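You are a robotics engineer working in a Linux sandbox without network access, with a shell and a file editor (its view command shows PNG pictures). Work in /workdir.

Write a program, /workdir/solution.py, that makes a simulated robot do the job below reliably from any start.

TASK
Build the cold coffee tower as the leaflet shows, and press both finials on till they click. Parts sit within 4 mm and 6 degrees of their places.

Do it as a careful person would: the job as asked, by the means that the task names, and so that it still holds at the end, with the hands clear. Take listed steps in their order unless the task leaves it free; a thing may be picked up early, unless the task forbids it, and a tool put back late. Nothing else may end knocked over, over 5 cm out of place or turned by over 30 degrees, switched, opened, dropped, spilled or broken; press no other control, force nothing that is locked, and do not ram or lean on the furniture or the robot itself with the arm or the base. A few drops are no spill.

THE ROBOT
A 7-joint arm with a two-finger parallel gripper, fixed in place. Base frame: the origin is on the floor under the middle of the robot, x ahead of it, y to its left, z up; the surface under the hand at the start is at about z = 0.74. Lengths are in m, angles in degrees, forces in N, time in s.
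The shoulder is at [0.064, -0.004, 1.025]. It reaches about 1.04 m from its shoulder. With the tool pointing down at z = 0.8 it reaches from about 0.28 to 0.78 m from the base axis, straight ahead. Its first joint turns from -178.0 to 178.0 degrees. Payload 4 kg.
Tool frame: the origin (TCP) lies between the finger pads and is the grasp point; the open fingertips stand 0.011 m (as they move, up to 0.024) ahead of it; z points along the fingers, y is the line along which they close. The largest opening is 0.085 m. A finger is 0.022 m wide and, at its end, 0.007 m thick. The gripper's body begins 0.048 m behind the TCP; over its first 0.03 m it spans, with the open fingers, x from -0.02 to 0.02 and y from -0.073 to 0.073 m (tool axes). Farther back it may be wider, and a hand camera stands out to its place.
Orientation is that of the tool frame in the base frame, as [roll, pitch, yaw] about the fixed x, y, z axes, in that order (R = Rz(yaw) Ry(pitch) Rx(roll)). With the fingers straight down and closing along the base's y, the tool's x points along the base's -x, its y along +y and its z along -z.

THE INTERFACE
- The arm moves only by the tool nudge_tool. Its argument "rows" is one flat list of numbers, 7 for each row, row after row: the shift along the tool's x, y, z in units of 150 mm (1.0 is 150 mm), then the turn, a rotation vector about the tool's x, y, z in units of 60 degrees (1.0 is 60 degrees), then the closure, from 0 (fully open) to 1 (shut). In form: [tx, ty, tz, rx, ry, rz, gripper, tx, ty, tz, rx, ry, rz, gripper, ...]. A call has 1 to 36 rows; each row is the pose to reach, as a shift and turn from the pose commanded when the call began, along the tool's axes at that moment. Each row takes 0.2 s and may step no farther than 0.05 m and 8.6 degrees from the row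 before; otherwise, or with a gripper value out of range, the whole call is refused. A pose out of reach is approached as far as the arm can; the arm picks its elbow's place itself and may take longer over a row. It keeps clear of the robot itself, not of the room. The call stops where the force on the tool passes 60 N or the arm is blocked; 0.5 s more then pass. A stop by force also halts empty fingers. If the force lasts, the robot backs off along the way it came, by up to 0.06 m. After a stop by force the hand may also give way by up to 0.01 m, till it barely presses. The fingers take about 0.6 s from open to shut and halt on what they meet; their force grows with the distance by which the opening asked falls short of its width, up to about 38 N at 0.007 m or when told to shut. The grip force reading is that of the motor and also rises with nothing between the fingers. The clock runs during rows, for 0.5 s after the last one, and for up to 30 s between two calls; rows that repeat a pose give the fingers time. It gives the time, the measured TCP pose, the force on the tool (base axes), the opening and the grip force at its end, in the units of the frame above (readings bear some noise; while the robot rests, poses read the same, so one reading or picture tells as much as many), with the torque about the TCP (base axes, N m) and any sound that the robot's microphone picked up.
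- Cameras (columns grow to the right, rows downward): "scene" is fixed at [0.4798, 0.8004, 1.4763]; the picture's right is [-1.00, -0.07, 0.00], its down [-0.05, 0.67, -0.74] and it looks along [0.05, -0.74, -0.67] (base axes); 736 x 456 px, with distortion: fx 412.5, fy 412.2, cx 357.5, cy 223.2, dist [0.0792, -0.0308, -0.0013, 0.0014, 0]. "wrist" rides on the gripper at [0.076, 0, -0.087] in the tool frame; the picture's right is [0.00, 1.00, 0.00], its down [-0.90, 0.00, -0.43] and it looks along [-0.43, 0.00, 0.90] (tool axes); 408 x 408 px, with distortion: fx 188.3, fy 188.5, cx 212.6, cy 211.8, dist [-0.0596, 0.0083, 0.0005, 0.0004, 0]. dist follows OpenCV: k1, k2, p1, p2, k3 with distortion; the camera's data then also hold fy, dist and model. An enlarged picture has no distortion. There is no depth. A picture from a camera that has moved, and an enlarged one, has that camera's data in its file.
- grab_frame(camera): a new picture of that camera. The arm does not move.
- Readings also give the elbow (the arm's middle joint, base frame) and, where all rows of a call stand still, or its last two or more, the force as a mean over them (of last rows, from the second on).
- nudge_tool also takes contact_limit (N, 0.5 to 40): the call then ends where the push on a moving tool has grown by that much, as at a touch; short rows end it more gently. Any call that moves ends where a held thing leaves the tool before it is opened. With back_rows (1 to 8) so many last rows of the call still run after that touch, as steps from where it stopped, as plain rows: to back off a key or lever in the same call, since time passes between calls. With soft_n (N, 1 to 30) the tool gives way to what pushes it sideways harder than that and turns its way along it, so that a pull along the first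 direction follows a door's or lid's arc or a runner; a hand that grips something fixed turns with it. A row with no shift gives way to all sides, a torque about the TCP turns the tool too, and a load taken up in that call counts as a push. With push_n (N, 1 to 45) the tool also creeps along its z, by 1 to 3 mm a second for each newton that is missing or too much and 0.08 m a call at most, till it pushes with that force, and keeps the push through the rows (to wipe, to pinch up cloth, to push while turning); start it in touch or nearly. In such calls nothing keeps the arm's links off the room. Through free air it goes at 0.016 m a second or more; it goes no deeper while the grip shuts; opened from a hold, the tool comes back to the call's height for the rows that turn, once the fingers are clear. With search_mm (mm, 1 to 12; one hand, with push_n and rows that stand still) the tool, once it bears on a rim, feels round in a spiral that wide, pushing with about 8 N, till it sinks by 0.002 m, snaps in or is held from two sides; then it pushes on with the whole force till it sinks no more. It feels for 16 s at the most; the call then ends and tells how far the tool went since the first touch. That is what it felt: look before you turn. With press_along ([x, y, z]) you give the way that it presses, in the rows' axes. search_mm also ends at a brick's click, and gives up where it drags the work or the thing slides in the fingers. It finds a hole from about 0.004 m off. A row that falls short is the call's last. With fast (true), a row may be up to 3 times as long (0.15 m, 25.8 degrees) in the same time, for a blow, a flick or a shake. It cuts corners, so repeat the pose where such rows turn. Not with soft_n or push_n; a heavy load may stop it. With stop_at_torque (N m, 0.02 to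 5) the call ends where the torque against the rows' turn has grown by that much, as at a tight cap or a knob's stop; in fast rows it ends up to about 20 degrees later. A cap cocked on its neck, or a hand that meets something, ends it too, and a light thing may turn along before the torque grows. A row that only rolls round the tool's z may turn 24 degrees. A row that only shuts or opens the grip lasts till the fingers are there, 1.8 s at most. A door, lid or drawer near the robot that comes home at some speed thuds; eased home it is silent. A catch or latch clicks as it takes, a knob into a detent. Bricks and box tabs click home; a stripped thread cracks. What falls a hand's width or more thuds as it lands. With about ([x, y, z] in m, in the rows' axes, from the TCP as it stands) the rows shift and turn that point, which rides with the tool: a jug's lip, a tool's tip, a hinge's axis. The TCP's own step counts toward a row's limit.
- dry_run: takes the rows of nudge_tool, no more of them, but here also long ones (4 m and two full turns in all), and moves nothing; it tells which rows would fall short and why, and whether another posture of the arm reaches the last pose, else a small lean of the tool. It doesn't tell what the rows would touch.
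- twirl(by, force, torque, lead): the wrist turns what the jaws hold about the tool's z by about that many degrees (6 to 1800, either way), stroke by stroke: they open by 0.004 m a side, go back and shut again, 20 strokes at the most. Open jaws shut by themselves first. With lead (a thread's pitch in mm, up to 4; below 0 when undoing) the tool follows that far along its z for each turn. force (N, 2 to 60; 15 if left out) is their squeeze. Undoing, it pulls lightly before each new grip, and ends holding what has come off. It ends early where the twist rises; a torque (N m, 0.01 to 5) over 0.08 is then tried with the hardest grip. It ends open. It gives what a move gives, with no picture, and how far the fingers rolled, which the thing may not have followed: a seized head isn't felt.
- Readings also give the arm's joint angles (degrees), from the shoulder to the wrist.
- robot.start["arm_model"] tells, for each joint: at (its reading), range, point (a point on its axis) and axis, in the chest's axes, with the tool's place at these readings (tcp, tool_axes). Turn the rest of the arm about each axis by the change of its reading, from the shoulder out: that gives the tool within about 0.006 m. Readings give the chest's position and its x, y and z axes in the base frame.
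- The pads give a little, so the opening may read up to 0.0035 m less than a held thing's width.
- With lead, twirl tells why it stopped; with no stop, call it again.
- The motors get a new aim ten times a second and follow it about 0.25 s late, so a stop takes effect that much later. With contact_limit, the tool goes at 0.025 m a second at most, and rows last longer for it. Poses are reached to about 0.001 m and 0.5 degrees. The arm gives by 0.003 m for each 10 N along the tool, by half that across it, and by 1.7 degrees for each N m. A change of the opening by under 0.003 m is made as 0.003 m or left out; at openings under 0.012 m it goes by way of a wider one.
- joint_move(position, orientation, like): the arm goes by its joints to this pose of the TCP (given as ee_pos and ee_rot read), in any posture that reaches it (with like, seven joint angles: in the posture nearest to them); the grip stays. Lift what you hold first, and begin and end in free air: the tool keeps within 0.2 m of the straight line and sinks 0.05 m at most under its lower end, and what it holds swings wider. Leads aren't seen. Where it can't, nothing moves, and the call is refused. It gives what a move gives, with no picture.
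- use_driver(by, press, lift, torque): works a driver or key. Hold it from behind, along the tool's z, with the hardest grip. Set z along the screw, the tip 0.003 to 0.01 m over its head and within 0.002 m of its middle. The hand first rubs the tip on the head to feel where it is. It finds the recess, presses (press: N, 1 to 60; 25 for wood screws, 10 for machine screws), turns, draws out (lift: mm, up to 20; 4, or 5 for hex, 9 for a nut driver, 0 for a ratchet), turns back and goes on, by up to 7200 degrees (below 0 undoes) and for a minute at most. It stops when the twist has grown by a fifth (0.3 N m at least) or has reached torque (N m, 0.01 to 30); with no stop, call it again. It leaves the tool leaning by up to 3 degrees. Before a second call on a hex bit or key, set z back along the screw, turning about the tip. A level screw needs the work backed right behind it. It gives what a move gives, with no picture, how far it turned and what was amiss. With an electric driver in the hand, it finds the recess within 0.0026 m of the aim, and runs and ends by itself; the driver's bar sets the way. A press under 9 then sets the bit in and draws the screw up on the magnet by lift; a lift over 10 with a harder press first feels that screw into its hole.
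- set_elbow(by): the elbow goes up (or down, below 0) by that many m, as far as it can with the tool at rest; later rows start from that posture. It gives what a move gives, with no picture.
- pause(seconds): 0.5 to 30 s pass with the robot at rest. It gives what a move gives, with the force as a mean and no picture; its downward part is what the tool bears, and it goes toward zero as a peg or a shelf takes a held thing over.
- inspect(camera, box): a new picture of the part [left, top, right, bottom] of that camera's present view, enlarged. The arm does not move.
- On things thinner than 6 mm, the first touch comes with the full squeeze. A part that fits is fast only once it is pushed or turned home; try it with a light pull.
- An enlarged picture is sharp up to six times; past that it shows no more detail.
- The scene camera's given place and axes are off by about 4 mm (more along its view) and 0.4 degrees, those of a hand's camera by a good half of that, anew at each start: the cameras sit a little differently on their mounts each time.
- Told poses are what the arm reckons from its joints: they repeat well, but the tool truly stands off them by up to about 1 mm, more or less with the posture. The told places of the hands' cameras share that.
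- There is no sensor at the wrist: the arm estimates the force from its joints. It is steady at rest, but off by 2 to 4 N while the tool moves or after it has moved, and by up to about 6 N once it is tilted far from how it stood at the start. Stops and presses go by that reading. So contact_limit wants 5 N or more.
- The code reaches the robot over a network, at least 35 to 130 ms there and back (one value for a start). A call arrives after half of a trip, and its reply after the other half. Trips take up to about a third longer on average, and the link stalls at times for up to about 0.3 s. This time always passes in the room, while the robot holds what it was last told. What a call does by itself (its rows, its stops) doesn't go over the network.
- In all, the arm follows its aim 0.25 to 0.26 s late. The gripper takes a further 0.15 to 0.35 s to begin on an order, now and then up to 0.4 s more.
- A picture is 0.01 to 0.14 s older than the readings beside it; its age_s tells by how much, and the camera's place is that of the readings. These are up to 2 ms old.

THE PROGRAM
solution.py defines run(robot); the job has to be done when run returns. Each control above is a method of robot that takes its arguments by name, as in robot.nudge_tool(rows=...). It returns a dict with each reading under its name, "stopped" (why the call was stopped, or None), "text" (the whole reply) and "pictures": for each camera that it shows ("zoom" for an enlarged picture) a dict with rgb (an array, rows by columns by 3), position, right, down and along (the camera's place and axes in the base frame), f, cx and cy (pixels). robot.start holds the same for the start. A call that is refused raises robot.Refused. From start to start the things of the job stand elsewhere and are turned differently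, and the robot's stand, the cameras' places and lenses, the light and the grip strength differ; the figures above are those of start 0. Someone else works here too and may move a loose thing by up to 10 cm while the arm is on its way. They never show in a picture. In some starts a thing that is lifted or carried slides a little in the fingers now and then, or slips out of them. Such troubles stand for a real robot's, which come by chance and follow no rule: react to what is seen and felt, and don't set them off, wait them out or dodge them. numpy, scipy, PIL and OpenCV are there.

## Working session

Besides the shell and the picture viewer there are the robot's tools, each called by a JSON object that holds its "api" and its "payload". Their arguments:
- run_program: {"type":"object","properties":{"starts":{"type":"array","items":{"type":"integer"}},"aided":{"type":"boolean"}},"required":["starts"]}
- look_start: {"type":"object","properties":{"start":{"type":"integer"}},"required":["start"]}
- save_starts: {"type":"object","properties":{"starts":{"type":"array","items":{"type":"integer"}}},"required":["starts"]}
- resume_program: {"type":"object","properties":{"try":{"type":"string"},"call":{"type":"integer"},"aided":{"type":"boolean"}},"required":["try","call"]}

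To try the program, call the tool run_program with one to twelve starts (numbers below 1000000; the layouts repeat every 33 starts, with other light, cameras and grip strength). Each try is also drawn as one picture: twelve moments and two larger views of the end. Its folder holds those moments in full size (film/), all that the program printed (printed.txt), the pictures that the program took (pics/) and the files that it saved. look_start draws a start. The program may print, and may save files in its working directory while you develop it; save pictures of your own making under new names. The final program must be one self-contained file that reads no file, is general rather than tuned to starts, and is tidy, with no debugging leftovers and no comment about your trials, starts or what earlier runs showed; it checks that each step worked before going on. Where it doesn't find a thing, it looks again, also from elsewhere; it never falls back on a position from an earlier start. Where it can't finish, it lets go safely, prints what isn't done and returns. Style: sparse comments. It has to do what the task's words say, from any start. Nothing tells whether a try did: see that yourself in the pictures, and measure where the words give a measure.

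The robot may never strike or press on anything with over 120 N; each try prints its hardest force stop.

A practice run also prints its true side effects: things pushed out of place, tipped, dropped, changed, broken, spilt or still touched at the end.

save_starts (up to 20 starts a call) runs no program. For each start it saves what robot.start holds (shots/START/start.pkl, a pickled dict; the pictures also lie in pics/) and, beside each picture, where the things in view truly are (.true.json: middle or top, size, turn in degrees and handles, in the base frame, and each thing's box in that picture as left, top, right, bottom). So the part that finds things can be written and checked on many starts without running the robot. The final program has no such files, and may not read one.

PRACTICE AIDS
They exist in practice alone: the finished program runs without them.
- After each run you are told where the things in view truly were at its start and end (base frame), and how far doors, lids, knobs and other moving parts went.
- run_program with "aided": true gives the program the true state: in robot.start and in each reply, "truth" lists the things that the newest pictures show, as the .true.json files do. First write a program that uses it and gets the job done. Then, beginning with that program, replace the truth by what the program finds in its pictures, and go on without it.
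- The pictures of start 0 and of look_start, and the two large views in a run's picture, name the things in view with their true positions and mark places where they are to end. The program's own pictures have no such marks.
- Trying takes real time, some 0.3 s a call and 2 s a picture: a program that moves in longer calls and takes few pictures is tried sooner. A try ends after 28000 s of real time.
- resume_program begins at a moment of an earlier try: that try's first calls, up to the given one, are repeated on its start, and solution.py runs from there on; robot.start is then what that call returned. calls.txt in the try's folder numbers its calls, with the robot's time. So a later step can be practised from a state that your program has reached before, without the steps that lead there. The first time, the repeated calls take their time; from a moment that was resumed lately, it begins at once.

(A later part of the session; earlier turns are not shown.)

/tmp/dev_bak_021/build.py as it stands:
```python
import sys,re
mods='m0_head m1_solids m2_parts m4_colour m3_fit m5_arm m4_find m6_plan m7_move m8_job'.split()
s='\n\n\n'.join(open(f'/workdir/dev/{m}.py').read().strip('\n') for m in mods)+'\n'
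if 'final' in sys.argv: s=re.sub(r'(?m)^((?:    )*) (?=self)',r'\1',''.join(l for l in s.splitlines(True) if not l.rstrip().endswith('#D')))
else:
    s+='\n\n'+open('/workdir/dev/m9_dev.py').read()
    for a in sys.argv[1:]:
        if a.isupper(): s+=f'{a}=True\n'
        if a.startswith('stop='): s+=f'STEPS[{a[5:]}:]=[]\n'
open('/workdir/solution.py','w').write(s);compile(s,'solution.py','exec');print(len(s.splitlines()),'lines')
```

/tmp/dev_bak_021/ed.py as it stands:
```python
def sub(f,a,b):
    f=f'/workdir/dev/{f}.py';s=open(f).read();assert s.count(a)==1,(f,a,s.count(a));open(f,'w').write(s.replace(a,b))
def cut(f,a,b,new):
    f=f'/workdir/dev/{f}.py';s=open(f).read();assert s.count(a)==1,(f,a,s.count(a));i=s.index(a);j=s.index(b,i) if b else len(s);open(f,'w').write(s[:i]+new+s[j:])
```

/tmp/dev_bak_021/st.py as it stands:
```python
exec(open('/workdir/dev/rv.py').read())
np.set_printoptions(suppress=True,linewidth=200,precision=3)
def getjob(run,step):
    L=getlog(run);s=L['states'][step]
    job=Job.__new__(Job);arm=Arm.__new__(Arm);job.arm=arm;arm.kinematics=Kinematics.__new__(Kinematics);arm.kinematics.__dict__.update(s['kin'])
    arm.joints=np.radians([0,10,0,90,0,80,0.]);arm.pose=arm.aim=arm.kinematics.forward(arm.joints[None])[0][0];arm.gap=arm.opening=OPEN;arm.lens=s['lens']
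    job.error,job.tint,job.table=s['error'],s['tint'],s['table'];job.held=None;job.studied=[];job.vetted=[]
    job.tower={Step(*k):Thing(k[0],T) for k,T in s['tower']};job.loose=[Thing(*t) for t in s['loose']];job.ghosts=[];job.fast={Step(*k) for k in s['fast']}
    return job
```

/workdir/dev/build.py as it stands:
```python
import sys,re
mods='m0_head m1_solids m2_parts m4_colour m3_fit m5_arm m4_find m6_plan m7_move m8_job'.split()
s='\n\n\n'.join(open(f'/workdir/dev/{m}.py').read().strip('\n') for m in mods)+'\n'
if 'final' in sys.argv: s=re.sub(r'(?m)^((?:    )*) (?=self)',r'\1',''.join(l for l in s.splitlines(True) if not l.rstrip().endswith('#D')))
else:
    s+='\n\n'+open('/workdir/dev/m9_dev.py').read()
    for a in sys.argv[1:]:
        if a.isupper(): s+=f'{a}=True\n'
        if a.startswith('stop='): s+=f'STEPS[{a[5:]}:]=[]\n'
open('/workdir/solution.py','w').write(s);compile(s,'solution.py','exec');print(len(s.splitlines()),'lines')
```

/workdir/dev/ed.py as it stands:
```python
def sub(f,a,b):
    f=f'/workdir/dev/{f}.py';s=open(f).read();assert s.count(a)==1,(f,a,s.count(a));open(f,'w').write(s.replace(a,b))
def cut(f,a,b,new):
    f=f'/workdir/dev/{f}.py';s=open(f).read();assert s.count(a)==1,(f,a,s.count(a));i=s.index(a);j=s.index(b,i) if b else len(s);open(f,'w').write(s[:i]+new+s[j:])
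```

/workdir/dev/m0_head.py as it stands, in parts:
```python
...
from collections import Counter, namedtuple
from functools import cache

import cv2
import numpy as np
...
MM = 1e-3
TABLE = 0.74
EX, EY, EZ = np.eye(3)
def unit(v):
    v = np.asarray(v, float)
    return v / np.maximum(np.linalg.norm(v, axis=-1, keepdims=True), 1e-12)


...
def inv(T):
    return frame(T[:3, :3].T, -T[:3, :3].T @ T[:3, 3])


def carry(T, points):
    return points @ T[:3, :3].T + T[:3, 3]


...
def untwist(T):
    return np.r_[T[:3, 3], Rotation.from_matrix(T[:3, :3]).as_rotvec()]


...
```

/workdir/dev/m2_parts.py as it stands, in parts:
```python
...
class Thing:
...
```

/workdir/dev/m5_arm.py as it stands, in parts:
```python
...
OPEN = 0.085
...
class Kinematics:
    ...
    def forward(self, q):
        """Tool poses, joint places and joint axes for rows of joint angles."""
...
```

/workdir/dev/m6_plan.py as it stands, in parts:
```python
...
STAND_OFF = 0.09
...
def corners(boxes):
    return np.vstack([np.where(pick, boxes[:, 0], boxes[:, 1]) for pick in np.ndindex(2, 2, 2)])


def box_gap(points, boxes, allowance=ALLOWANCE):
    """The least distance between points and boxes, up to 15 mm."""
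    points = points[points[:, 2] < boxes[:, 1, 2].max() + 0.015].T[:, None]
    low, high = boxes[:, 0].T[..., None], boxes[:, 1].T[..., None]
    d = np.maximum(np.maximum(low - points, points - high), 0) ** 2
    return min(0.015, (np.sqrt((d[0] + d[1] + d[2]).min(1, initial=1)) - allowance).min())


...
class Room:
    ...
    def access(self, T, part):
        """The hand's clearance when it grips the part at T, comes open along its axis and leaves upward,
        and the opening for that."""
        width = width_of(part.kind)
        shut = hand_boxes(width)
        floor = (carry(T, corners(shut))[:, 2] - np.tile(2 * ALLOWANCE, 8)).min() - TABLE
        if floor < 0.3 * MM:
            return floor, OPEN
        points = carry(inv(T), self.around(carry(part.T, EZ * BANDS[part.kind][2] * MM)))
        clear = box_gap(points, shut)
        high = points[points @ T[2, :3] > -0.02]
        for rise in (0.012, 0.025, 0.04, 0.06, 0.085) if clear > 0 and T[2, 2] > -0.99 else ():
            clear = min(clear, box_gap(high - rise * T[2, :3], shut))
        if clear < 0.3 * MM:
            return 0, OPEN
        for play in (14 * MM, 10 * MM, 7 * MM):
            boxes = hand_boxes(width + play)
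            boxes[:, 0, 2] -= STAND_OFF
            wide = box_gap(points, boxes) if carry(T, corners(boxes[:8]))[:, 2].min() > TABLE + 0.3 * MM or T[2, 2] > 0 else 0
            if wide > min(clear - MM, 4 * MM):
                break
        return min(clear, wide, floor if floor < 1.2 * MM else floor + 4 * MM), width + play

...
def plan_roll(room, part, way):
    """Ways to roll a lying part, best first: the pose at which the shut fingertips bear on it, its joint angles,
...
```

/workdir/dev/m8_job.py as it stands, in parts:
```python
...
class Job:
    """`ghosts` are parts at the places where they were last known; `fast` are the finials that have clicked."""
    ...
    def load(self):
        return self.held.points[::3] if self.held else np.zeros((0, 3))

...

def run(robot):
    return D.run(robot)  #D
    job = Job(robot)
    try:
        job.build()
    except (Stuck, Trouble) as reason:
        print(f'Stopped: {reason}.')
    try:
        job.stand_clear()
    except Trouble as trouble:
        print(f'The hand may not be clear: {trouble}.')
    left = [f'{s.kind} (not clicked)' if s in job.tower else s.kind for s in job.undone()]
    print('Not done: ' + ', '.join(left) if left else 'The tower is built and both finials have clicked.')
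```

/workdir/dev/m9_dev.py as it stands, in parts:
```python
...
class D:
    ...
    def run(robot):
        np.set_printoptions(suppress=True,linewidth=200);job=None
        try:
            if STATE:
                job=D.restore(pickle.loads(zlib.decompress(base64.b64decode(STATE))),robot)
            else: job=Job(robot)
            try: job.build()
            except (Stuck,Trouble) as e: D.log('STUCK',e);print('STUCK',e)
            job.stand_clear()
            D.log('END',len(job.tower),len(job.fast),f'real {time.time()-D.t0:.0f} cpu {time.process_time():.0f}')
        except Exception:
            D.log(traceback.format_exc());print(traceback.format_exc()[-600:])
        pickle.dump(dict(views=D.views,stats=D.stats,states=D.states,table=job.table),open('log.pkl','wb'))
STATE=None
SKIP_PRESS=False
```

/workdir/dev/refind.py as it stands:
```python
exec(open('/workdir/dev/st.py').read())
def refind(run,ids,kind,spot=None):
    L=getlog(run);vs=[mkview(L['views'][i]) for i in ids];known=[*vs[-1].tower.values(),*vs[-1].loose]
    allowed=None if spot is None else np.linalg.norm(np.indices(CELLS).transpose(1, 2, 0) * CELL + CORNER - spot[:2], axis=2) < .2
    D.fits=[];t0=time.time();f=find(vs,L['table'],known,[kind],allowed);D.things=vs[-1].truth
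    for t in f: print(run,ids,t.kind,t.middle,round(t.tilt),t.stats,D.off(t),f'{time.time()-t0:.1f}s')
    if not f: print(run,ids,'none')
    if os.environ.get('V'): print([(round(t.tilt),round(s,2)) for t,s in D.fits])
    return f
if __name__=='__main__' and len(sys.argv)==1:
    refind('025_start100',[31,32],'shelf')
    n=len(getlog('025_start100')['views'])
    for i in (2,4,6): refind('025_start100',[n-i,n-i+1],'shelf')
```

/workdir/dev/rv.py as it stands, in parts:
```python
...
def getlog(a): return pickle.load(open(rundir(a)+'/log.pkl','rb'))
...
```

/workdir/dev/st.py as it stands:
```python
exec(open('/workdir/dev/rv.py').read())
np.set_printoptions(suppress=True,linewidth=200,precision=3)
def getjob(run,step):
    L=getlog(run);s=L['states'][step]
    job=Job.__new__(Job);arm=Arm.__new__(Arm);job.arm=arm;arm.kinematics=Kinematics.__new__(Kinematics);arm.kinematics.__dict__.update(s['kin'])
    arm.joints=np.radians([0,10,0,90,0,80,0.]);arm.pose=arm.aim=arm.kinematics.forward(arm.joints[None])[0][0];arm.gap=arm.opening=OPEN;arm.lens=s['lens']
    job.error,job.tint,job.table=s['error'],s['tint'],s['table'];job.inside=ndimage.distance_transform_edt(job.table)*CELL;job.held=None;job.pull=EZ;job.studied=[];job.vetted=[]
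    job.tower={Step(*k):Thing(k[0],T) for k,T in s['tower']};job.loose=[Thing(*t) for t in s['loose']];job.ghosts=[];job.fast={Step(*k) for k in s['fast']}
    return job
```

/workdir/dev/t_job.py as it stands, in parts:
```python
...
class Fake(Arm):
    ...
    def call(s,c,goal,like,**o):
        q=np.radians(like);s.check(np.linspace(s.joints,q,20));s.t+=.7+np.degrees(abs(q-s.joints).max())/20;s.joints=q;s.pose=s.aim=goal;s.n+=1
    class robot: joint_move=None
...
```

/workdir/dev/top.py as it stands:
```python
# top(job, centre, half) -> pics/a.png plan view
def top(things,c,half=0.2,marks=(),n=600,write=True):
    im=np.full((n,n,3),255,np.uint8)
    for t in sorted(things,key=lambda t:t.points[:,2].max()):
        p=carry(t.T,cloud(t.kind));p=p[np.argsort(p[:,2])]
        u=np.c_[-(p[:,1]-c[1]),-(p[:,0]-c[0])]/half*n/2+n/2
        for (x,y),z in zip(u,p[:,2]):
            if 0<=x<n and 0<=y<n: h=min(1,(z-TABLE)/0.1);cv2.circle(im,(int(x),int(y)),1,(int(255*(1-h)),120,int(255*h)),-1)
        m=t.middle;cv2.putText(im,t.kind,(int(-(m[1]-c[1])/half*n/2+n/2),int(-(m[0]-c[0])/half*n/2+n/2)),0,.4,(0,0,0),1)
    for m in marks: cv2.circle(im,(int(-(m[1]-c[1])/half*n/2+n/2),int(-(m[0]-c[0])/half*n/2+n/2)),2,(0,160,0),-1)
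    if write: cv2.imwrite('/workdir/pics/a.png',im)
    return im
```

```bash
cd /workdir/dev; export OMP_NUM_THREADS=1 OPENBLAS_NUM_THREADS=1; cat > /tmp/e5.py <<'EOF'
from ed import *
sub('m6_plan','''            boxes[:, 0, 2] -= STAND_OFF
            wide = box_gap(points, boxes) if carry(T, corners(boxes[:8]))[:, 2].min() > TABLE + 0.3 * MM or T[2, 2] > 0 else 0
''','''            off_table = carry(T, corners(boxes))[:, 2].min() > TABLE
            boxes[:, 0, 2] -= STAND_OFF
            wide = box_gap(points, boxes) if off_table else 0
''')
sub('m0_head','from functools import cache\n','from functools import cache\nfrom itertools import product\n')
sub('m9_dev','''            else: job=Job(robot)
''','''            else: job=Job(robot)
            if DROP: D.dropper(job,robot)
''')
sub('m9_dev','''    def run(robot):''','''    def dropper(job,robot):
        # practice only: lets go of some parts on the way, to try the recovery
        arm=job.arm;rng=np.random.default_rng(int(robot.start['pictures']['wrist']['rgb'].sum())%10**6);S=dict(at=None,done=Counter());call=arm.call
        def hook(control,goal,**o):
            if job.held is None: S['at']=None;return call(control,goal,**o)
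            if S['at'] is None:
                k=len(job.tower);S['at']=D.t+rng.uniform(1.5,8) if S['done'][k]<1 and rng.random()<DROP else np.inf
            left=S['at']-D.t;wide=1-min(1,(arm.gap+.016)/OPEN)
            if 'rows' in o:
                rows=np.reshape(o['rows'],(-1,7))
                if 'contact_limit' in o or left>.2*len(rows): return call(control,goal,**o)
                k=max(0,int(left/.2)-1);rows=np.vstack([rows,rows[-1:],rows[-1:]])[:min(36,k+4)];rows[k:,6]=wide
            else:
                q0,q1=arm.q,np.radians(o['like']);n=max(2,int(np.degrees(abs(q1-q0).max())/4))
                if left>.2*n+.3: return call(control,goal,**o)
                k=max(0,int(left/.2)-2);P=arm.kinematics.forward(q0+(q1-q0)*np.minimum(1,np.arange(1,k+5)[:,None]/n))[0][:36]
                X=np.array([untwist(inv(arm.aim)@T) for T in P]);rows=np.c_[X[:,:3]/.15,np.degrees(X[:,3:])/60,np.ones(len(X))];rows[k:,6]=wide
            call(robot.nudge_tool,goal,rows=[float(v) for v in rows.ravel()],fast=True)
            arm.aim=arm.pose;arm.stopped='practice drop: left the tool';S['done'][len(job.tower)]+=1;S['at']=None
        arm.call=hook
    def run(robot):''')
sub('m9_dev','SKIP_PRESS=False\n','DROP=0\n')
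sub('build',"        if a.startswith('stop=')","        if a.startswith('drop='): s+=f'DROP={a[5:]}\\n'\n        if a.startswith('stop=')")
EOF
PYTHONPATH=. python3 /tmp/e5.py; cd ..; cat > /tmp/d1.py <<'EOF'
exec(open('/workdir/dev/t_job.py').read());exec(open('/workdir/dev/top.py').read())
job=getjob('025_start105',7);L=getlog('025_start105');v=L['views'][-1]
job.loose=[Thing(*t) for t in v['loose']];part=Thing('short post',pickle.load(open('/tmp/p105.pkl','rb')));job.loose.append(part)
room=job.room(part);across = unit(np.cross(part.T[:3, 2], EZ));way=across if across[0]<0 else -across
t0=time.time()
for (T,q,s),_ in zip(plan_roll(room,part,way),range(5)): print(T[:3,3]-part.middle,T[:3,2],np.degrees(q).round(),s,time.time()-t0)
EOF
python3 /tmp/d1.py; (python3 dev/t_stress.py 0 120 2 > /tmp/s1.txt 2>&1 & python3 dev/t_stress.py 1 120 2 > /tmp/s2.txt 2>&1; wait); cat /tmp/s1.txt /tmp/s2.txt | grep -c " ok "; cat /tmp/s1.txt /tmp/s2.txt | grep "FAIL\|roll\|Error" | cut -c1-200
```

```text
[0.002 0.014 0.036] [ 0.256 -0.04  -0.966] [-10.  51.  -0.  80.  -1.  34. -28.] [-0.036  0.006 -0.005] 0.168565034866333
[0.002 0.014 0.036] [ 0.256 -0.04  -0.966] [-10.  51.  -0.  80.  -1.  34.  32.] [-0.036  0.006 -0.005] 0.18602848052978516
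[0.002 0.014 0.036] [ 0.256 -0.04  -0.966] [ -10.   51.   -0.   80.   -1.   34. -148.] [-0.036  0.006 -0.005] 0.20374703407287598
[0.002 0.014 0.036] [ 0.256 -0.04  -0.966] [-10.  51.  -0.  80.  -1.  34. 152.] [-0.036  0.006 -0.005] 0.22149324417114258
[0.001 0.014 0.036] [ 0.256 -0.04  -0.966] [-10.  51.  -0.  80.  -1.  34. -58.] [-0.031  0.005 -0.004] 0.24014830589294434
117
30 FAIL 018_start40 5 funnel 180 [ 0.82 -0.27] gap 19 cpu 19 no way to take the funnel
98 FAIL 021_start35 18 flask 180 [ 0.81 -0.19] gap 44 cpu 23 no way to take the flask
79 FAIL 025_start107 2 medium post 90 [0.66 0.32] gap 12 cpu 16 the arm fell short
```

```bash
cd /workdir; python3 dev/build.py drop=0.45
```

```text
2171 lines
```

{"api": "run_program", "payload": {"starts": [112,113,114,115,116,117,118,119,120,121,122,123], "aided": true}}

```text
start 112: the program ran to its end; ended at 634 s after 345 calls; force stops 0; side effects: none; picture: runs/026_start112/film.png
truly, at the start (base frame, m): tower base middle [0.49, -0.013, 0.76], turned -87.0 degrees; medium post middle [0.561, 0.322, 0.812], turned -91.0 degrees; medium post middle [0.559, 0.272, 0.812], turned -91.0 degrees; tower shelf middle [0.354, 0.147, 0.746], turned -6.0 degrees; short post middle [0.603, 0.122, 0.78], turned 110.0 degrees; short post middle [0.352, 0.314, 0.78], turned 57.0 degrees; tower shelf middle [0.355, 0.241, 0.746], turned -1.0 degrees; long post middle [0.563, 0.422, 0.824], turned -91.0 degrees; long post middle [0.562, 0.372, 0.824], turned -91.0 degrees; tower shelf middle [0.385, 0.456, 0.746], turned -105.0 degrees; small carafe middle [0.344, -0.089, 0.776], turned -10.0 degrees; china funnel middle [0.633, -0.389, 0.758], turned -75.0 degrees; amber beaker middle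 [0.621, -0.246, 0.778], turned 9.0 degrees; grounds basket middle [0.359, 0.03, 0.768], turned -120.0 degrees; spreader disc middle [0.479, -0.541, 0.748], turned 176.0 degrees; drip valve middle [0.354, -0.376, 0.764], turned -112.0 degrees
truly, at the end (base frame, m): tower base middle [0.49, -0.013, 0.76], turned -87.0 degrees; medium post middle [0.487, 0.057, 0.822], turned -11.0 degrees; medium post middle [0.494, -0.083, 0.822], turned -94.0 degrees; tower shelf middle [0.354, 0.147, 0.746], turned -6.0 degrees; short post middle [0.494, -0.083, 0.904], turned 97.0 degrees; short post middle [0.487, 0.057, 0.904], turned 56.0 degrees; tower shelf middle [0.491, -0.013, 0.92], turned -87.0 degrees; long post middle [0.563, 0.422, 0.824], turned -91.0 degrees; long post middle [0.562, 0.372, 0.824], turned -91.0 degrees; tower shelf middle [0.491, -0.013, 0.858], turned -88.0 degrees; small carafe middle [0.49, -0.014, 0.798], turned 31.0 degrees; china funnel middle [0.49, -0.014, 0.864], turned 50.0 degrees; amber beaker middle [0.491, -0.013, 0.949], turned 49.0 degrees; grounds basket middle [0.433, 0.022, 0.786], turned -98.0 degrees; spreader disc middle [0.479, -0.541, 0.748], turned 176.0 degrees; drip valve middle [0.354, -0.376, 0.764], turned -112.0 degrees
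medium post: practice drop: left the tool
medium post: practice drop: left the tool
basket: practice drop: left the tool
basket: no way to take the basket
basket: no way to take the basket
basket: no way to take the basket
basket: no way to take the basket
basket: no way to take the basket
basket: no way to take the basket
basket: no way to take the basket
basket: no way to take the basket
STUCK the basket failed too often

start 113: the program ran to its end; ended at 1035 s after 577 calls; force stops 0; side effects: tower finial2 on the floor; tower shelf3 was dropped, not set down; tower basket was dropped, not set down; tower long2 was dropped, not set down; tower medium1 was dropped, not set down; tower long1 was dropped, not set down; picture: runs/026_start113/film.png
truly, at the start (base frame, m): tower base middle [0.387, -0.07, 0.76], turned 166.0 degrees; medium post middle [0.609, 0.264, 0.812], turned -96.0 degrees; medium post middle [0.604, 0.214, 0.812], turned -96.0 degrees; tower shelf middle [0.395, 0.097, 0.746], turned 12.0 degrees; short post middle [0.266, 0.104, 0.78], turned -25.0 degrees; short post middle [0.419, 0.353, 0.792], turned 136.0 degrees; tower shelf middle [0.338, 0.203, 0.746], turned 6.0 degrees; long post middle [0.619, 0.363, 0.824], turned -96.0 degrees; long post middle [0.614, 0.313, 0.824], turned -96.0 degrees; tower shelf middle [0.445, 0.328, 0.746], turned -23.0 degrees; small carafe middle [0.592, -0.013, 0.776], turned 165.0 degrees; china funnel middle [0.462, -0.24, 0.766], turned -75.0 degrees; amber beaker middle [0.466, -0.465, 0.778], turned -85.0 degrees; grounds basket middle [0.346, -0.234, 0.768], turned -93.0 degrees; spreader disc middle [0.654, -0.323, 0.748], turned -69.0 degrees; drip valve middle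 [0.659, -0.208, 0.764], turned 166.0 degrees
truly, at the end (base frame, m): tower base middle [0.387, -0.07, 0.76], turned 166.0 degrees; medium post middle [0.319, -0.053, 0.822], turned -9.0 degrees; medium post middle [0.455, -0.086, 0.822], turned -162.0 degrees; tower shelf middle [0.386, -0.07, 0.858], turned -14.0 degrees; short post middle [0.455, -0.086, 0.904], turned -43.0 degrees; short post middle [0.319, -0.053, 0.904], turned 115.0 degrees; tower shelf middle [0.387, -0.069, 1.047], turned -14.0 degrees; long post middle [0.318, -0.053, 0.998], turned 137.0 degrees; long post middle [0.455, -0.086, 0.998], turned -179.0 degrees; tower shelf middle [0.387, -0.07, 0.92], turned -13.0 degrees; small carafe middle [0.386, -0.069, 0.798], turned -180.0 degrees; china funnel middle [0.386, -0.069, 0.864], turned -66.0 degrees; amber beaker middle [0.388, -0.069, 0.949], turned -94.0 degrees; grounds basket middle [0.387, -0.07, 0.971], turned -32.0 degrees; spreader disc middle [0.388, -0.071, 1.001], turned -38.0 degrees; drip valve middle [0.659, -0.208, 0.764], turned 166.0 degrees
carafe: practice drop: left the tool
medium post: practice drop: left the tool
short post: practice drop: left the tool
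short post: practice drop: left the tool
shelf: practice drop: left the tool
basket: practice drop: left the tool
long post: practice drop: left the tool
long post: practice drop: left the tool
finial: practice drop: left the tool
STUCK the finial is not to be found

start 114: the program ran to its end; ended at 1504 s after 782 calls; force stops 0; side effects: tower basket was dropped, not set down; tower valve was dropped, not set down; tower finial2 was dropped, not set down; tower beaker was dropped, not set down; picture: runs/026_start114/film.png
truly, at the start (base frame, m): tower base middle [0.458, -0.065, 0.76], turned 0.0 degrees; medium post middle [0.559, 0.327, 0.812], turned -82.0 degrees; medium post middle [0.566, 0.278, 0.812], turned -82.0 degrees; tower shelf middle [0.55, 0.085, 0.746], turned 174.0 degrees; short post middle [0.318, 0.196, 0.78], turned 158.0 degrees; short post middle [0.504, 0.013, 0.763], turned 169.0 degrees; tower shelf middle [0.348, 0.154, 0.746], turned -1.0 degrees; long post middle [0.544, 0.426, 0.824], turned -82.0 degrees; long post middle [0.552, 0.377, 0.824], turned -82.0 degrees; tower shelf middle [0.402, 0.262, 0.746], turned -6.0 degrees; small carafe middle [0.408, -0.211, 0.776], turned -20.0 degrees; china funnel middle [0.351, 0.064, 0.766], turned -178.0 degrees; amber beaker middle [0.47, -0.41, 0.778], turned 55.0 degrees; grounds basket middle [0.294, -0.056, 0.768], turned 97.0 degrees; spreader disc middle [0.363, -0.402, 0.748], turned -87.0 degrees; drip valve middle [0.352, -0.489, 0.764], turned 70.0 degrees
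truly, at the end (base frame, m): tower base middle [0.458, -0.065, 0.76], turned 0.0 degrees; medium post middle [0.388, -0.065, 0.822], turned -101.0 degrees; medium post middle [0.528, -0.065, 0.822], turned -157.0 degrees; tower shelf middle [0.458, -0.065, 1.047], turned -180.0 degrees; short post middle [0.388, -0.065, 0.904], turned 149.0 degrees; short post middle [0.528, -0.064, 0.904], turned 94.0 degrees; tower shelf middle [0.458, -0.064, 0.92], turned 0.0 degrees; long post middle [0.528, -0.064, 0.998], turned -139.0 degrees; long post middle [0.388, -0.065, 0.998], turned -165.0 degrees; tower shelf middle [0.459, -0.065, 0.858], turned 0.0 degrees; small carafe middle [0.457, -0.065, 0.798], turned -17.0 degrees; china funnel middle [0.459, -0.065, 0.864], turned 144.0 degrees; amber beaker middle [0.459, -0.063, 0.949], turned 168.0 degrees; grounds basket middle [0.459, -0.064, 0.971], turned 44.0 degrees; spreader disc middle [0.459, -0.063, 1.001], turned -86.0 degrees; drip valve middle [0.459, -0.064, 1.05], turned -149.0 degrees
medium post: practice drop: left the tool
medium post: practice drop: left the tool
shelf: practice drop: left the tool
funnel: practice drop: left the tool
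short post: practice drop: left the tool
shelf: practice drop: left the tool
beaker: practice drop: left the tool
basket: practice drop: left the tool
shelf: the fingers missed the shelf
finial: practice drop: left the tool
finial: practice drop: left the tool
valve: practice drop: left the tool
lid: practice drop: left the tool

start 115: the program ran to its end; ended at 146 s after 74 calls; force stops 0; side effects: none; picture: runs/026_start115/film.png
truly, at the start (base frame, m): tower base middle [0.51, -0.02, 0.76], turned -173.0 degrees; medium post middle [0.555, 0.305, 0.812], turned -90.0 degrees; medium post middle [0.555, 0.255, 0.812], turned -90.0 degrees; tower shelf middle [0.39, 0.128, 0.746], turned 9.0 degrees; short post middle [0.597, 0.26, 0.78], turned -109.0 degrees; short post middle [0.614, 0.138, 0.78], turned -122.0 degrees; tower shelf middle [0.383, 0.273, 0.746], turned 30.0 degrees; long post middle [0.555, 0.405, 0.824], turned -90.0 degrees; long post middle [0.555, 0.355, 0.824], turned -90.0 degrees; tower shelf middle [0.565, 0.518, 0.746], turned -164.0 degrees; small carafe middle [0.327, -0.094, 0.776], turned -168.0 degrees; china funnel middle [0.28, 0.026, 0.766], turned 8.0 degrees; amber beaker middle [0.314, -0.336, 0.778], turned -76.0 degrees; grounds basket middle [0.438, -0.147, 0.768], turned 3.0 degrees; spreader disc middle [0.67, -0.335, 0.748], turned 113.0 degrees; drip valve middle [0.425, -0.395, 0.764], turned 2.0 degrees
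truly, at the end (base frame, m): tower base middle [0.51, -0.02, 0.76], turned -173.0 degrees; medium post middle [0.555, 0.305, 0.812], turned -90.0 degrees; medium post middle [0.555, 0.255, 0.812], turned -90.0 degrees; tower shelf middle [0.39, 0.128, 0.746], turned 9.0 degrees; short post middle [0.597, 0.26, 0.78], turned -109.0 degrees; short post middle [0.614, 0.138, 0.78], turned -122.0 degrees; tower shelf middle [0.383, 0.273, 0.746], turned 30.0 degrees; long post middle [0.555, 0.405, 0.824], turned -90.0 degrees; long post middle [0.555, 0.355, 0.824], turned -90.0 degrees; tower shelf middle [0.565, 0.518, 0.746], turned -164.0 degrees; small carafe middle [0.327, -0.094, 0.776], turned -168.0 degrees; china funnel middle [0.28, 0.026, 0.766], turned 8.0 degrees; amber beaker middle [0.314, -0.336, 0.778], turned -76.0 degrees; grounds basket middle [0.438, -0.147, 0.768], turned 3.0 degrees; spreader disc middle [0.67, -0.335, 0.748], turned 113.0 degrees; drip valve middle [0.425, -0.395, 0.764], turned 2.0 degrees
STUCK the carafe is not to be found

start 116: the program ran to its end; ended at 1198 s after 673 calls; force stops 0; side effects: tower valve on the floor; tower medium1 was dropped, not set down; tower shelf3 was dropped, not set down; tower long2 was dropped, not set down; tower valve was dropped, not set down; tower finial2 was dropped, not set down; picture: runs/026_start116/film.png
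truly, at the start (base frame, m): tower base middle [0.44, 0.029, 0.76], turned -161.0 degrees; medium post middle [0.533, 0.383, 0.812], turned -92.0 degrees; medium post middle [0.531, 0.333, 0.812], turned -92.0 degrees; tower shelf middle [0.287, 0.2, 0.746], turned -3.0 degrees; short post middle [0.202, 0.309, 0.78], turned -32.0 degrees; short post middle [0.37, 0.455, 0.78], turned 175.0 degrees; tower shelf middle [0.31, 0.289, 0.746], turned 4.0 degrees; long post middle [0.536, 0.483, 0.824], turned -92.0 degrees; long post middle [0.534, 0.433, 0.824], turned -92.0 degrees; tower shelf middle [0.365, 0.549, 0.746], turned 167.0 degrees; small carafe middle [0.253, -0.063, 0.776], turned 80.0 degrees; china funnel middle [0.575, -0.134, 0.766], turned 166.0 degrees; amber beaker middle [0.584, -0.373, 0.778], turned -100.0 degrees; grounds basket middle [0.302, -0.416, 0.768], turned 46.0 degrees; spreader disc middle [0.31, -0.165, 0.748], turned 131.0 degrees; drip valve middle [0.561, -0.278, 0.756], turned 16.0 degrees
truly, at the end (base frame, m): tower base middle [0.44, 0.029, 0.76], turned -161.0 degrees; medium post middle [0.506, 0.052, 0.822], turned -81.0 degrees; medium post middle [0.374, 0.007, 0.822], turned -84.0 degrees; tower shelf middle [0.44, 0.03, 1.047], turned 19.0 degrees; short post middle [0.506, 0.052, 0.904], turned -106.0 degrees; short post middle [0.374, 0.007, 0.904], turned 101.0 degrees; tower shelf middle [0.44, 0.03, 0.92], turned 19.0 degrees; long post middle [0.506, 0.052, 0.999], turned -83.0 degrees; long post middle [0.374, 0.007, 0.999], turned -123.0 degrees; tower shelf middle [0.441, 0.03, 0.858], turned -161.0 degrees; small carafe middle [0.441, 0.03, 0.798], turned 78.0 degrees; china funnel middle [0.44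, 0.029, 0.864], turned -48.0 degrees; amber beaker middle [0.439, 0.03, 0.95], turned -22.0 degrees; grounds basket middle [0.44, 0.03, 0.972], turned 74.0 degrees; spreader disc middle [0.44, 0.031, 1.001], turned -114.0 degrees; water flask middle [0.299, -0.292, 0.78], turned -97.0 degrees
medium post: practice drop: left the tool
shelf: practice drop: left the tool
funnel: practice drop: left the tool
short post: practice drop: left the tool
disc: practice drop: left the tool
long post: practice drop: left the tool
finial: practice drop: left the tool
finial: stopped in row 5: the held thing left the tool; the commanded pose is now the measured one
valve: stopped in row 5: the held thing left the tool; the commanded pose is now the measured one
valve: practice drop: left the tool
valve: stopped in row 7: the held thing left the tool; the commanded pose is now the measured one
STUCK the valve is not to be found

start 117: the program ran to its end; ended at 659 s after 387 calls; force stops 0; side effects: tower spreader on the floor; picture: runs/026_start117/film.png
truly, at the start (base frame, m): tower base middle [0.577, -0.074, 0.76], turned 27.0 degrees; medium post middle [0.667, 0.224, 0.812], turned -76.0 degrees; medium post middle [0.679, 0.175, 0.812], turned -76.0 degrees; tower shelf middle [0.485, 0.091, 0.746], turned 0.0 degrees; short post middle [0.518, 0.185, 0.792], turned -151.0 degrees; short post middle [0.459, 0.078, 0.792], turned -164.0 degrees; tower shelf middle [0.473, 0.191, 0.746], turned -1.0 degrees; long post middle [0.642, 0.32, 0.824], turned -76.0 degrees; long post middle [0.655, 0.272, 0.824], turned -76.0 degrees; tower shelf middle [0.448, 0.469, 0.746], turned 93.0 degrees; small carafe middle [0.394, -0.049, 0.776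], turned -123.0 degrees; china funnel middle [0.574, -0.484, 0.758], turned -100.0 degrees; amber beaker middle [0.441, -0.422, 0.778], turned -140.0 degrees; grounds basket middle [0.542, -0.319, 0.768], turned 94.0 degrees; spreader disc middle [0.43, -0.27, 0.748], turned -175.0 degrees; drip valve middle [0.507, -0.536, 0.764], turned -26.0 degrees
truly, at the end (base frame, m): tower base middle [0.577, -0.074, 0.76], turned 27.0 degrees; medium post middle [0.639, -0.043, 0.822], turned -118.0 degrees; medium post middle [0.514, -0.106, 0.822], turned -162.0 degrees; tower shelf middle [0.433, 0.032, 0.746], turned -5.0 degrees; short post middle [0.639, -0.043, 0.904], turned 162.0 degrees; short post middle [0.514, -0.106, 0.904], turned 180.0 degrees; tower shelf middle [0.577, -0.074, 0.92], turned 27.0 degrees; long post middle [0.642, 0.32, 0.824], turned -76.0 degrees; long post middle [0.655, 0.272, 0.824], turned -76.0 degrees; tower shelf middle [0.576, -0.074, 0.858], turned 27.0 degrees; small carafe middle [0.576, -0.073, 0.798], turned -129.0 degrees; china funnel middle [0.576, -0.074, 0.864], turned -105.0 degrees; amber beaker middle [0.577, -0.074, 0.949], turned -62.0 degrees; grounds basket middle [0.577, -0.073, 0.971], turned 30.0 degrees; spreader disc middle [0.482, -0.351, 0.008], turned 77.0 degrees; drip valve middle [0.507, -0.536, 0.764], turned -26.0 degrees
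medium post: practice drop: left the tool
medium post: practice drop: left the tool
shelf: practice drop: left the tool
shelf: the held thing left the tool; the commanded pose is now the measured one
funnel: practice drop: left the tool
shelf: the shelf is not where it was
basket: practice drop: left the tool
disc: practice drop: left the tool
STUCK the disc is not to be found

start 118: the program ran to its end; ended at 779 s after 454 calls; force stops 0; side effects: none; picture: runs/026_start118/film.png
truly, at the start (base frame, m): tower base middle [0.567, -0.068, 0.76], turned 5.0 degrees; medium post middle [0.592, 0.199, 0.812], turned -92.0 degrees; medium post middle [0.59, 0.149, 0.812], turned -92.0 degrees; tower shelf middle [0.426, 0.093, 0.746], turned 1.0 degrees; short post middle [0.565, 0.4, 0.78], turned 127.0 degrees; short post middle [0.335, 0.275, 0.78], turned -68.0 degrees; tower shelf middle [0.409, 0.182, 0.746], turned 3.0 degrees; long post middle [0.594, 0.299, 0.824], turned -92.0 degrees; long post middle [0.593, 0.249, 0.824], turned -92.0 degrees; tower shelf middle [0.39, 0.376, 0.746], turned -176.0 degrees; small carafe middle [0.319, -0.308, 0.776], turned -16.0 degrees; china funnel middle [0.394, -0.041, 0.766], turned 65.0 degrees; amber beaker middle [0.353, -0.365, 0.767], turned -158.0 degrees; grounds basket middle [0.51, -0.33, 0.768], turned 14.0 degrees; spreader disc middle [0.392, -0.462, 0.748], turned -179.0 degrees; drip valve middle [0.69, -0.3, 0.764], turned 23.0 degrees
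truly, at the end (base frame, m): tower base middle [0.567, -0.068, 0.76], turned 5.0 degrees; medium post middle [0.637, -0.062, 0.822], turned -126.0 degrees; medium post middle [0.498, -0.074, 0.822], turned -133.0 degrees; tower shelf middle [0.426, 0.093, 0.746], turned 1.0 degrees; short post middle [0.5, -0.074, 0.905], turned 31.0 degrees; short post middle [0.634, -0.03, 0.802], turned -117.0 degrees; tower shelf middle [0.57, -0.076, 0.907], turned -2.0 degrees; long post middle [0.594, 0.299, 0.824], turned -92.0 degrees; long post middle [0.593, 0.249, 0.824], turned -92.0 degrees; tower shelf middle [0.568, -0.068, 0.858], turned -175.0 degrees; small carafe middle [0.565, -0.068, 0.798], turned 50.0 degrees; china funnel middle [0.567, -0.068, 0.864], turned 88.0 degrees; amber beaker middle [0.577, -0.078, 0.935], turned 120.0 degrees; grounds basket middle [0.4, -0.28, 0.768], turned 2.0 degrees; spreader disc middle [0.344, -0.518, 0.748], turned 170.0 degrees; drip valve middle [0.69, -0.3, 0.764], turned 23.0 degrees
carafe: practice drop: left the tool
medium post: practice drop: left the tool
shelf: practice drop: left the tool
short post: practice drop: left the tool
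basket: the tower is not as it was
basket: practice drop: left the tool
basket: the tower is not as it was
basket: something has been moved
basket: the tower is not as it was
short post: no way to take the short post
STUCK the short post is not to be found

start 119: the program ran to its end; ended at 385 s after 231 calls; force stops 0; side effects: tower carafe is still touched; picture: runs/026_start119/film.png
truly, at the start (base frame, m): tower base middle [0.458, 0.083, 0.76], turned -92.0 degrees; medium post middle [0.592, 0.412, 0.812], turned -91.0 degrees; medium post middle [0.591, 0.362, 0.812], turned -91.0 degrees; tower shelf middle [0.435, 0.261, 0.746], turned 179.0 degrees; short post middle [0.295, 0.233, 0.78], turned -68.0 degrees; short post middle [0.551, 0.493, 0.78], turned 108.0 degrees; tower shelf middle [0.415, 0.336, 0.746], turned -1.0 degrees; long post middle [0.594, 0.512, 0.824], turned -91.0 degrees; long post middle [0.593, 0.462, 0.824], turned -91.0 degrees; tower shelf middle [0.388, 0.468, 0.746], turned 143.0 degrees; small carafe middle [0.303, 0.095, 0.776], turned 146.0 degrees; china funnel middle [0.622, -0.091, 0.766], turned -118.0 degrees; amber beaker middle [0.468, -0.321, 0.778], turned 16.0 degrees; grounds basket middle [0.706, -0.275, 0.768], turned -8.0 degrees; spreader disc middle [0.404, -0.153, 0.748], turned 10.0 degrees; drip valve middle [0.753, -0.176, 0.764], turned 127.0 degrees
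truly, at the end (base frame, m): tower base middle [0.458, 0.083, 0.76], turned -92.0 degrees; medium post middle [0.592, 0.412, 0.812], turned -91.0 degrees; medium post middle [0.591, 0.362, 0.812], turned -91.0 degrees; tower shelf middle [0.435, 0.261, 0.746], turned 179.0 degrees; short post middle [0.295, 0.233, 0.78], turned -68.0 degrees; short post middle [0.551, 0.493, 0.78], turned 108.0 degrees; tower shelf middle [0.415, 0.336, 0.746], turned -1.0 degrees; long post middle [0.594, 0.512, 0.824], turned -91.0 degrees; long post middle [0.593, 0.462, 0.824], turned -91.0 degrees; tower shelf middle [0.388, 0.468, 0.746], turned 143.0 degrees; small carafe middle [0.622, -0.382, 1.012], turned 100.0 degrees; china funnel middle [0.622, -0.091, 0.766], turned -118.0 degrees; amber beaker middle [0.468, -0.321, 0.778], turned 16.0 degrees; grounds basket middle [0.706, -0.275, 0.768], turned -8.0 degrees; spreader disc middle [0.404, -0.153, 0.748], turned 10.0 degrees; drip valve middle [0.753, -0.176, 0.764], turned 127.0 degrees
carafe: practice drop: left the tool
STUCK the carafe is not to be found

start 120: the program ran to its end; ended at 2572 s after 1499 calls; force stops 0; side effects: tower shelf2 was dropped, not set down; tower finial2 was dropped, not set down; tower basket was dropped, not set down; tower long1 was dropped, not set down; tower short2 was dropped, not set down; tower medium2 was dropped, not set down; picture: runs/026_start120/film.png
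truly, at the start (base frame, m): tower base middle [0.517, 0.059, 0.76], turned 155.0 degrees; medium post middle [0.537, 0.362, 0.812], turned -90.0 degrees; medium post middle [0.537, 0.312, 0.812], turned -90.0 degrees; tower shelf middle [0.307, 0.086, 0.746], turned -92.0 degrees; short post middle [0.378, 0.246, 0.78], turned 156.0 degrees; short post middle [0.423, 0.52, 0.78], turned 101.0 degrees; tower shelf middle [0.39, 0.295, 0.746], turned 0.0 degrees; long post middle [0.537, 0.462, 0.824], turned -90.0 degrees; long post middle [0.537, 0.412, 0.824], turned -90.0 degrees; tower shelf middle [0.362, 0.395, 0.746], turned -7.0 degrees; small carafe middle [0.241, -0.103, 0.776], turned 47.0 degrees; china funnel middle [0.659, -0.244, 0.766], turned -170.0 degrees; amber beaker middle [0.445, -0.34, 0.778], turned 17.0 degrees; grounds basket middle [0.34, -0.057, 0.768], turned 138.0 degrees; spreader disc middle [0.319, -0.307, 0.748], turned -171.0 degrees; drip valve middle [0.45, -0.094, 0.764], turned -176.0 degrees
truly, at the end (base frame, m): tower base middle [0.517, 0.059, 0.76], turned 155.0 degrees; medium post middle [0.581, 0.03, 0.822], turned -140.0 degrees; medium post middle [0.454, 0.089, 0.822], turned -41.0 degrees; tower shelf middle [0.519, 0.059, 1.047], turned -25.0 degrees; short post middle [0.454, 0.089, 0.904], turned -85.0 degrees; tower shelf middle [0.518, 0.059, 0.92], turned -25.0 degrees; long post middle [0.455, 0.089, 0.998], turned 177.0 degrees; tower shelf middle [0.518, 0.06, 0.858], turned -25.0 degrees; small carafe middle [0.517, 0.059, 0.798], turned 46.0 degrees; china funnel middle [0.517, 0.06, 0.864], turned -134.0 degrees; amber beaker middle [0.518, 0.059, 0.949], turned 24.0 degrees; water flask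 middle [0.299, 0.381, 0.78], turned -157.0 degrees; flask lid middle [0.383, -0.211, 0.754], turned 56.0 degrees; finial middle [0.581, 0.03, 1.069], turned -79.0 degrees; peg board middle [0.537, 0.337, 0.753], turned -90.0 degrees
carafe: practice drop: left the tool
medium post: practice drop: left the tool
medium post: practice drop: left the tool
funnel: practice drop: left the tool
funnel: stopped in row 6: the held thing left the tool; the commanded pose is now the measured one
short post: practice drop: left the tool
short post: practice drop: left the tool
shelf: stopped in row 6: the held thing left the tool; the commanded pose is now the measured one
basket: practice drop: left the tool
disc: practice drop: left the tool
long post: practice drop: left the tool
long post: practice drop: left the tool
shelf: practice drop: left the tool
finial: practice drop: left the tool
valve: stopped in row 6: the held thing left the tool; the commanded pose is now the measured one
valve: practice drop: left the tool
flask: the flask does not go home
flask: practice drop: left the tool
flask: the flask does not go home
flask: the tower is not as it was
flask: the flask does not go home
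flask: the flask does not go home
flask: the flask does not go home
flask: the tower is not as it was
flask: the flask does not go home
flask: the flask does not go home
flask: the flask does not go home
flask: the flask does not go home
flask: the flask does not go home
flask: the flask does not go home
STUCK the flask failed too often

start 121: the program ran to its end; ended at 249 s after 137 calls; force stops 0; side effects: tower medium1 is still touched; picture: runs/026_start121/film.png
truly, at the start (base frame, m): tower base middle [0.567, -0.106, 0.76], turned 5.0 degrees; medium post middle [0.591, 0.173, 0.812], turned -89.0 degrees; medium post middle [0.591, 0.123, 0.812], turned -89.0 degrees; tower shelf middle [0.38, 0.045, 0.746], turned 117.0 degrees; short post middle [0.595, 0.527, 0.78], turned 122.0 degrees; short post middle [0.634, 0.202, 0.78], turned -17.0 degrees; tower shelf middle [0.401, 0.28, 0.746], turned 19.0 degrees; long post middle [0.59, 0.273, 0.824], turned -89.0 degrees; long post middle [0.59, 0.223, 0.824], turned -89.0 degrees; tower shelf middle [0.501, 0.483, 0.746], turned -147.0 degrees; small carafe middle [0.356, -0.231, 0.776], turned 89.0 degrees; china funnel middle [0.781, -0.454, 0.766], turned -16.0 degrees; amber beaker middle [0.588, -0.547, 0.778], turned 111.0 degrees; grounds basket middle [0.51, -0.242, 0.768], turned -91.0 degrees; spreader disc middle [0.454, -0.343, 0.748], turned 72.0 degrees; drip valve middle [0.66, -0.356, 0.756], turned -89.0 degrees
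truly, at the end (base frame, m): tower base middle [0.567, -0.106, 0.76], turned 5.0 degrees; medium post middle [0.498, -0.112, 0.822], turned -99.0 degrees; medium post middle [0.514, -0.061, 0.773], turned 0.0 degrees; tower shelf middle [0.38, 0.045, 0.746], turned 117.0 degrees; short post middle [0.595, 0.527, 0.78], turned 122.0 degrees; short post middle [0.634, 0.202, 0.78], turned -17.0 degrees; tower shelf middle [0.401, 0.28, 0.746], turned 19.0 degrees; long post middle [0.59, 0.273, 0.824], turned -89.0 degrees; long post middle [0.59, 0.223, 0.824], turned -89.0 degrees; tower shelf middle [0.501, 0.483, 0.746], turned -147.0 degrees; small carafe middle [0.567, -0.107, 0.798], turned 93.0 degrees; china funnel middle [0.781, -0.454, 0.766], turned -16.0 degrees; amber beaker middle [0.588, -0.547, 0.778], turned 111.0 degrees; grounds basket middle [0.449, -0.241, 0.768], turned -106.0 degrees; spreader disc middle [0.454, -0.343, 0.748], turned 72.0 degrees; drip valve middle [0.66, -0.356, 0.756], turned -89.0 degrees
medium post: practice drop: left the tool
Traceback (most recent call last):
  File "solution.py", line 2162, in run
    try: job.build()
         ~~~~~~~~~^^
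  File "solution.py", line 2047, in build
    self.advance(step)
    ~~~~~~~~~~~~^^^^^^
  File "solution.py", line 2007, in advance
    self.make_room((free or parts)[0])
    ~~~~~~~~~~~~~~^^^^^^^^^^^^^^^^^^^^
  File "solution.py", line 1962, in make_room
    self.take(plan)
    ~~~~~~~~~^^^^^^
  File "solution.py", line 1707, in take
    self.loose.remove(part)
    ~~~~~~~~~~~~~~~~~^^^^^^
ValueError: list.remove(x): x not in list

start 122: the program ran to its end; ended at 731 s after 429 calls; force stops 0; side effects: none; picture: runs/026_start122/film.png
truly, at the start (base frame, m): tower base middle [0.587, -0.036, 0.76], turned 7.0 degrees; medium post middle [0.644, 0.265, 0.812], turned -85.0 degrees; medium post middle [0.648, 0.216, 0.812], turned -85.0 degrees; tower shelf middle [0.495, 0.087, 0.746], turned 0.0 degrees; short post middle [0.397, 0.123, 0.78], turned -8.0 degrees; short post middle [0.591, 0.43, 0.78], turned -49.0 degrees; tower shelf middle [0.488, 0.187, 0.746], turned -1.0 degrees; long post middle [0.635, 0.365, 0.824], turned -85.0 degrees; long post middle [0.639, 0.315, 0.824], turned -85.0 degrees; tower shelf middle [0.507, 0.402, 0.746], turned 80.0 degrees; small carafe middle [0.399, 0.007, 0.776], turned 104.0 degrees; china funnel middle [0.741, -0.276, 0.766], turned -83.0 degrees; amber beaker middle [0.393, -0.386, 0.778], turned -40.0 degrees; grounds basket middle [0.389, -0.132, 0.768], turned 33.0 degrees; spreader disc middle [0.492, -0.5, 0.748], turned -88.0 degrees; drip valve middle [0.821, -0.231, 0.764], turned 170.0 degrees
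truly, at the end (base frame, m): tower base middle [0.587, -0.036, 0.76], turned 7.0 degrees; medium post middle [0.656, -0.027, 0.822], turned -68.0 degrees; medium post middle [0.518, -0.044, 0.822], turned -146.0 degrees; tower shelf middle [0.587, -0.035, 0.858], turned 7.0 degrees; short post middle [0.518, -0.044, 0.904], turned -9.0 degrees; short post middle [0.656, -0.027, 0.904], turned -40.0 degrees; tower shelf middle [0.487, 0.186, 0.746], turned -1.0 degrees; long post middle [0.577, 0.02, 0.773], turned -75.0 degrees; tower shelf middle [0.587, -0.035, 0.92], turned 7.0 degrees; small carafe middle [0.586, -0.036, 0.798], turned 110.0 degrees; amber beaker middle [0.587, -0.035, 0.949], turned -34.0 degrees; spreader disc middle [0.587, -0.035, 1.001], turned -80.0 degrees; drip valve middle [0.821, -0.231, 0.764], turned 170.0 degrees; water flask middle [0.581, -0.548, 0.78], turned -126.0 degrees; flask lid middle [0.477, -0.192, 0.754], turned -92.0 degrees; finial middle [0.735, 0.154, 0.751], turned -14.0 degrees
carafe: practice drop: left the tool
medium post: practice drop: left the tool
funnel: practice drop: left the tool
short post: practice drop: left the tool
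basket: practice drop: left the tool
long post: practice drop: left the tool
STUCK the long post is not to be found

start 123: the program ran to its end; ended at 1026 s after 566 calls; force stops 0; side effects: tower shelf3 was dropped, not set down; tower finial2 was dropped, not set down; tower shelf2 was dropped, not set down; tower finial1 was dropped, not set down; picture: runs/026_start123/film.png
truly, at the start (base frame, m): tower base middle [0.423, 0.029, 0.76], turned -179.0 degrees; medium post middle [0.544, 0.333, 0.812], turned -91.0 degrees; medium post middle [0.542, 0.283, 0.812], turned -91.0 degrees; tower shelf middle [0.354, 0.166, 0.746], turned -176.0 degrees; short post middle [0.27, 0.304, 0.78], turned 117.0 degrees; short post middle [0.643, 0.142, 0.78], turned 140.0 degrees; tower shelf middle [0.397, 0.252, 0.746], turned -5.0 degrees; long post middle [0.546, 0.433, 0.824], turned -91.0 degrees; long post middle [0.545, 0.383, 0.824], turned -91.0 degrees; tower shelf middle [0.398, 0.348, 0.746], turned 1.0 degrees; small carafe middle [0.245, 0.041, 0.776], turned -69.0 degrees; china funnel middle [0.429, -0.163, 0.766], turned 83.0 degrees; amber beaker middle [0.58, -0.497, 0.778], turned -45.0 degrees; grounds basket middle [0.345, -0.357, 0.768], turned 2.0 degrees; spreader disc middle [0.323, -0.152, 0.748], turned 132.0 degrees; drip valve middle [0.327, -0.283, 0.764], turned 0.0 degrees
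truly, at the end (base frame, m): tower base middle [0.423, 0.029, 0.76], turned -179.0 degrees; medium post middle [0.493, 0.031, 0.822], turned -99.0 degrees; medium post middle [0.353, 0.027, 0.822], turned -76.0 degrees; tower shelf middle [0.423, 0.029, 1.047], turned -178.0 degrees; short post middle [0.493, 0.031, 0.904], turned 81.0 degrees; short post middle [0.353, 0.028, 0.904], turned 115.0 degrees; tower shelf middle [0.423, 0.029, 0.92], turned 1.0 degrees; long post middle [0.493, 0.031, 0.998], turned 142.0 degrees; long post middle [0.353, 0.028, 0.998], turned -118.0 degrees; tower shelf middle [0.423, 0.029, 0.858], turned -179.0 degrees; small carafe middle [0.424, 0.03, 0.798], turned -80.0 degrees; china funnel middle [0.422, 0.029, 0.864], turned 126.0 degrees; amber beaker middle [0.422, 0.03, 0.949], turned 43.0 degrees; grounds basket middle [0.422, 0.029, 0.971], turned 39.0 degrees; spreader disc middle [0.422, 0.03, 1.001], turned -167.0 degrees; drip valve middle [0.423, 0.03, 1.05], turned 37.0 degrees
carafe: practice drop: left the tool
medium post: practice drop: left the tool
shelf: practice drop: left the tool
short post: practice drop: left the tool
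shelf: practice drop: left the tool
long post: practice drop: left the tool
long post: the tower is not as it was
finial: practice drop: left the tool
finial: practice drop: left the tool
```

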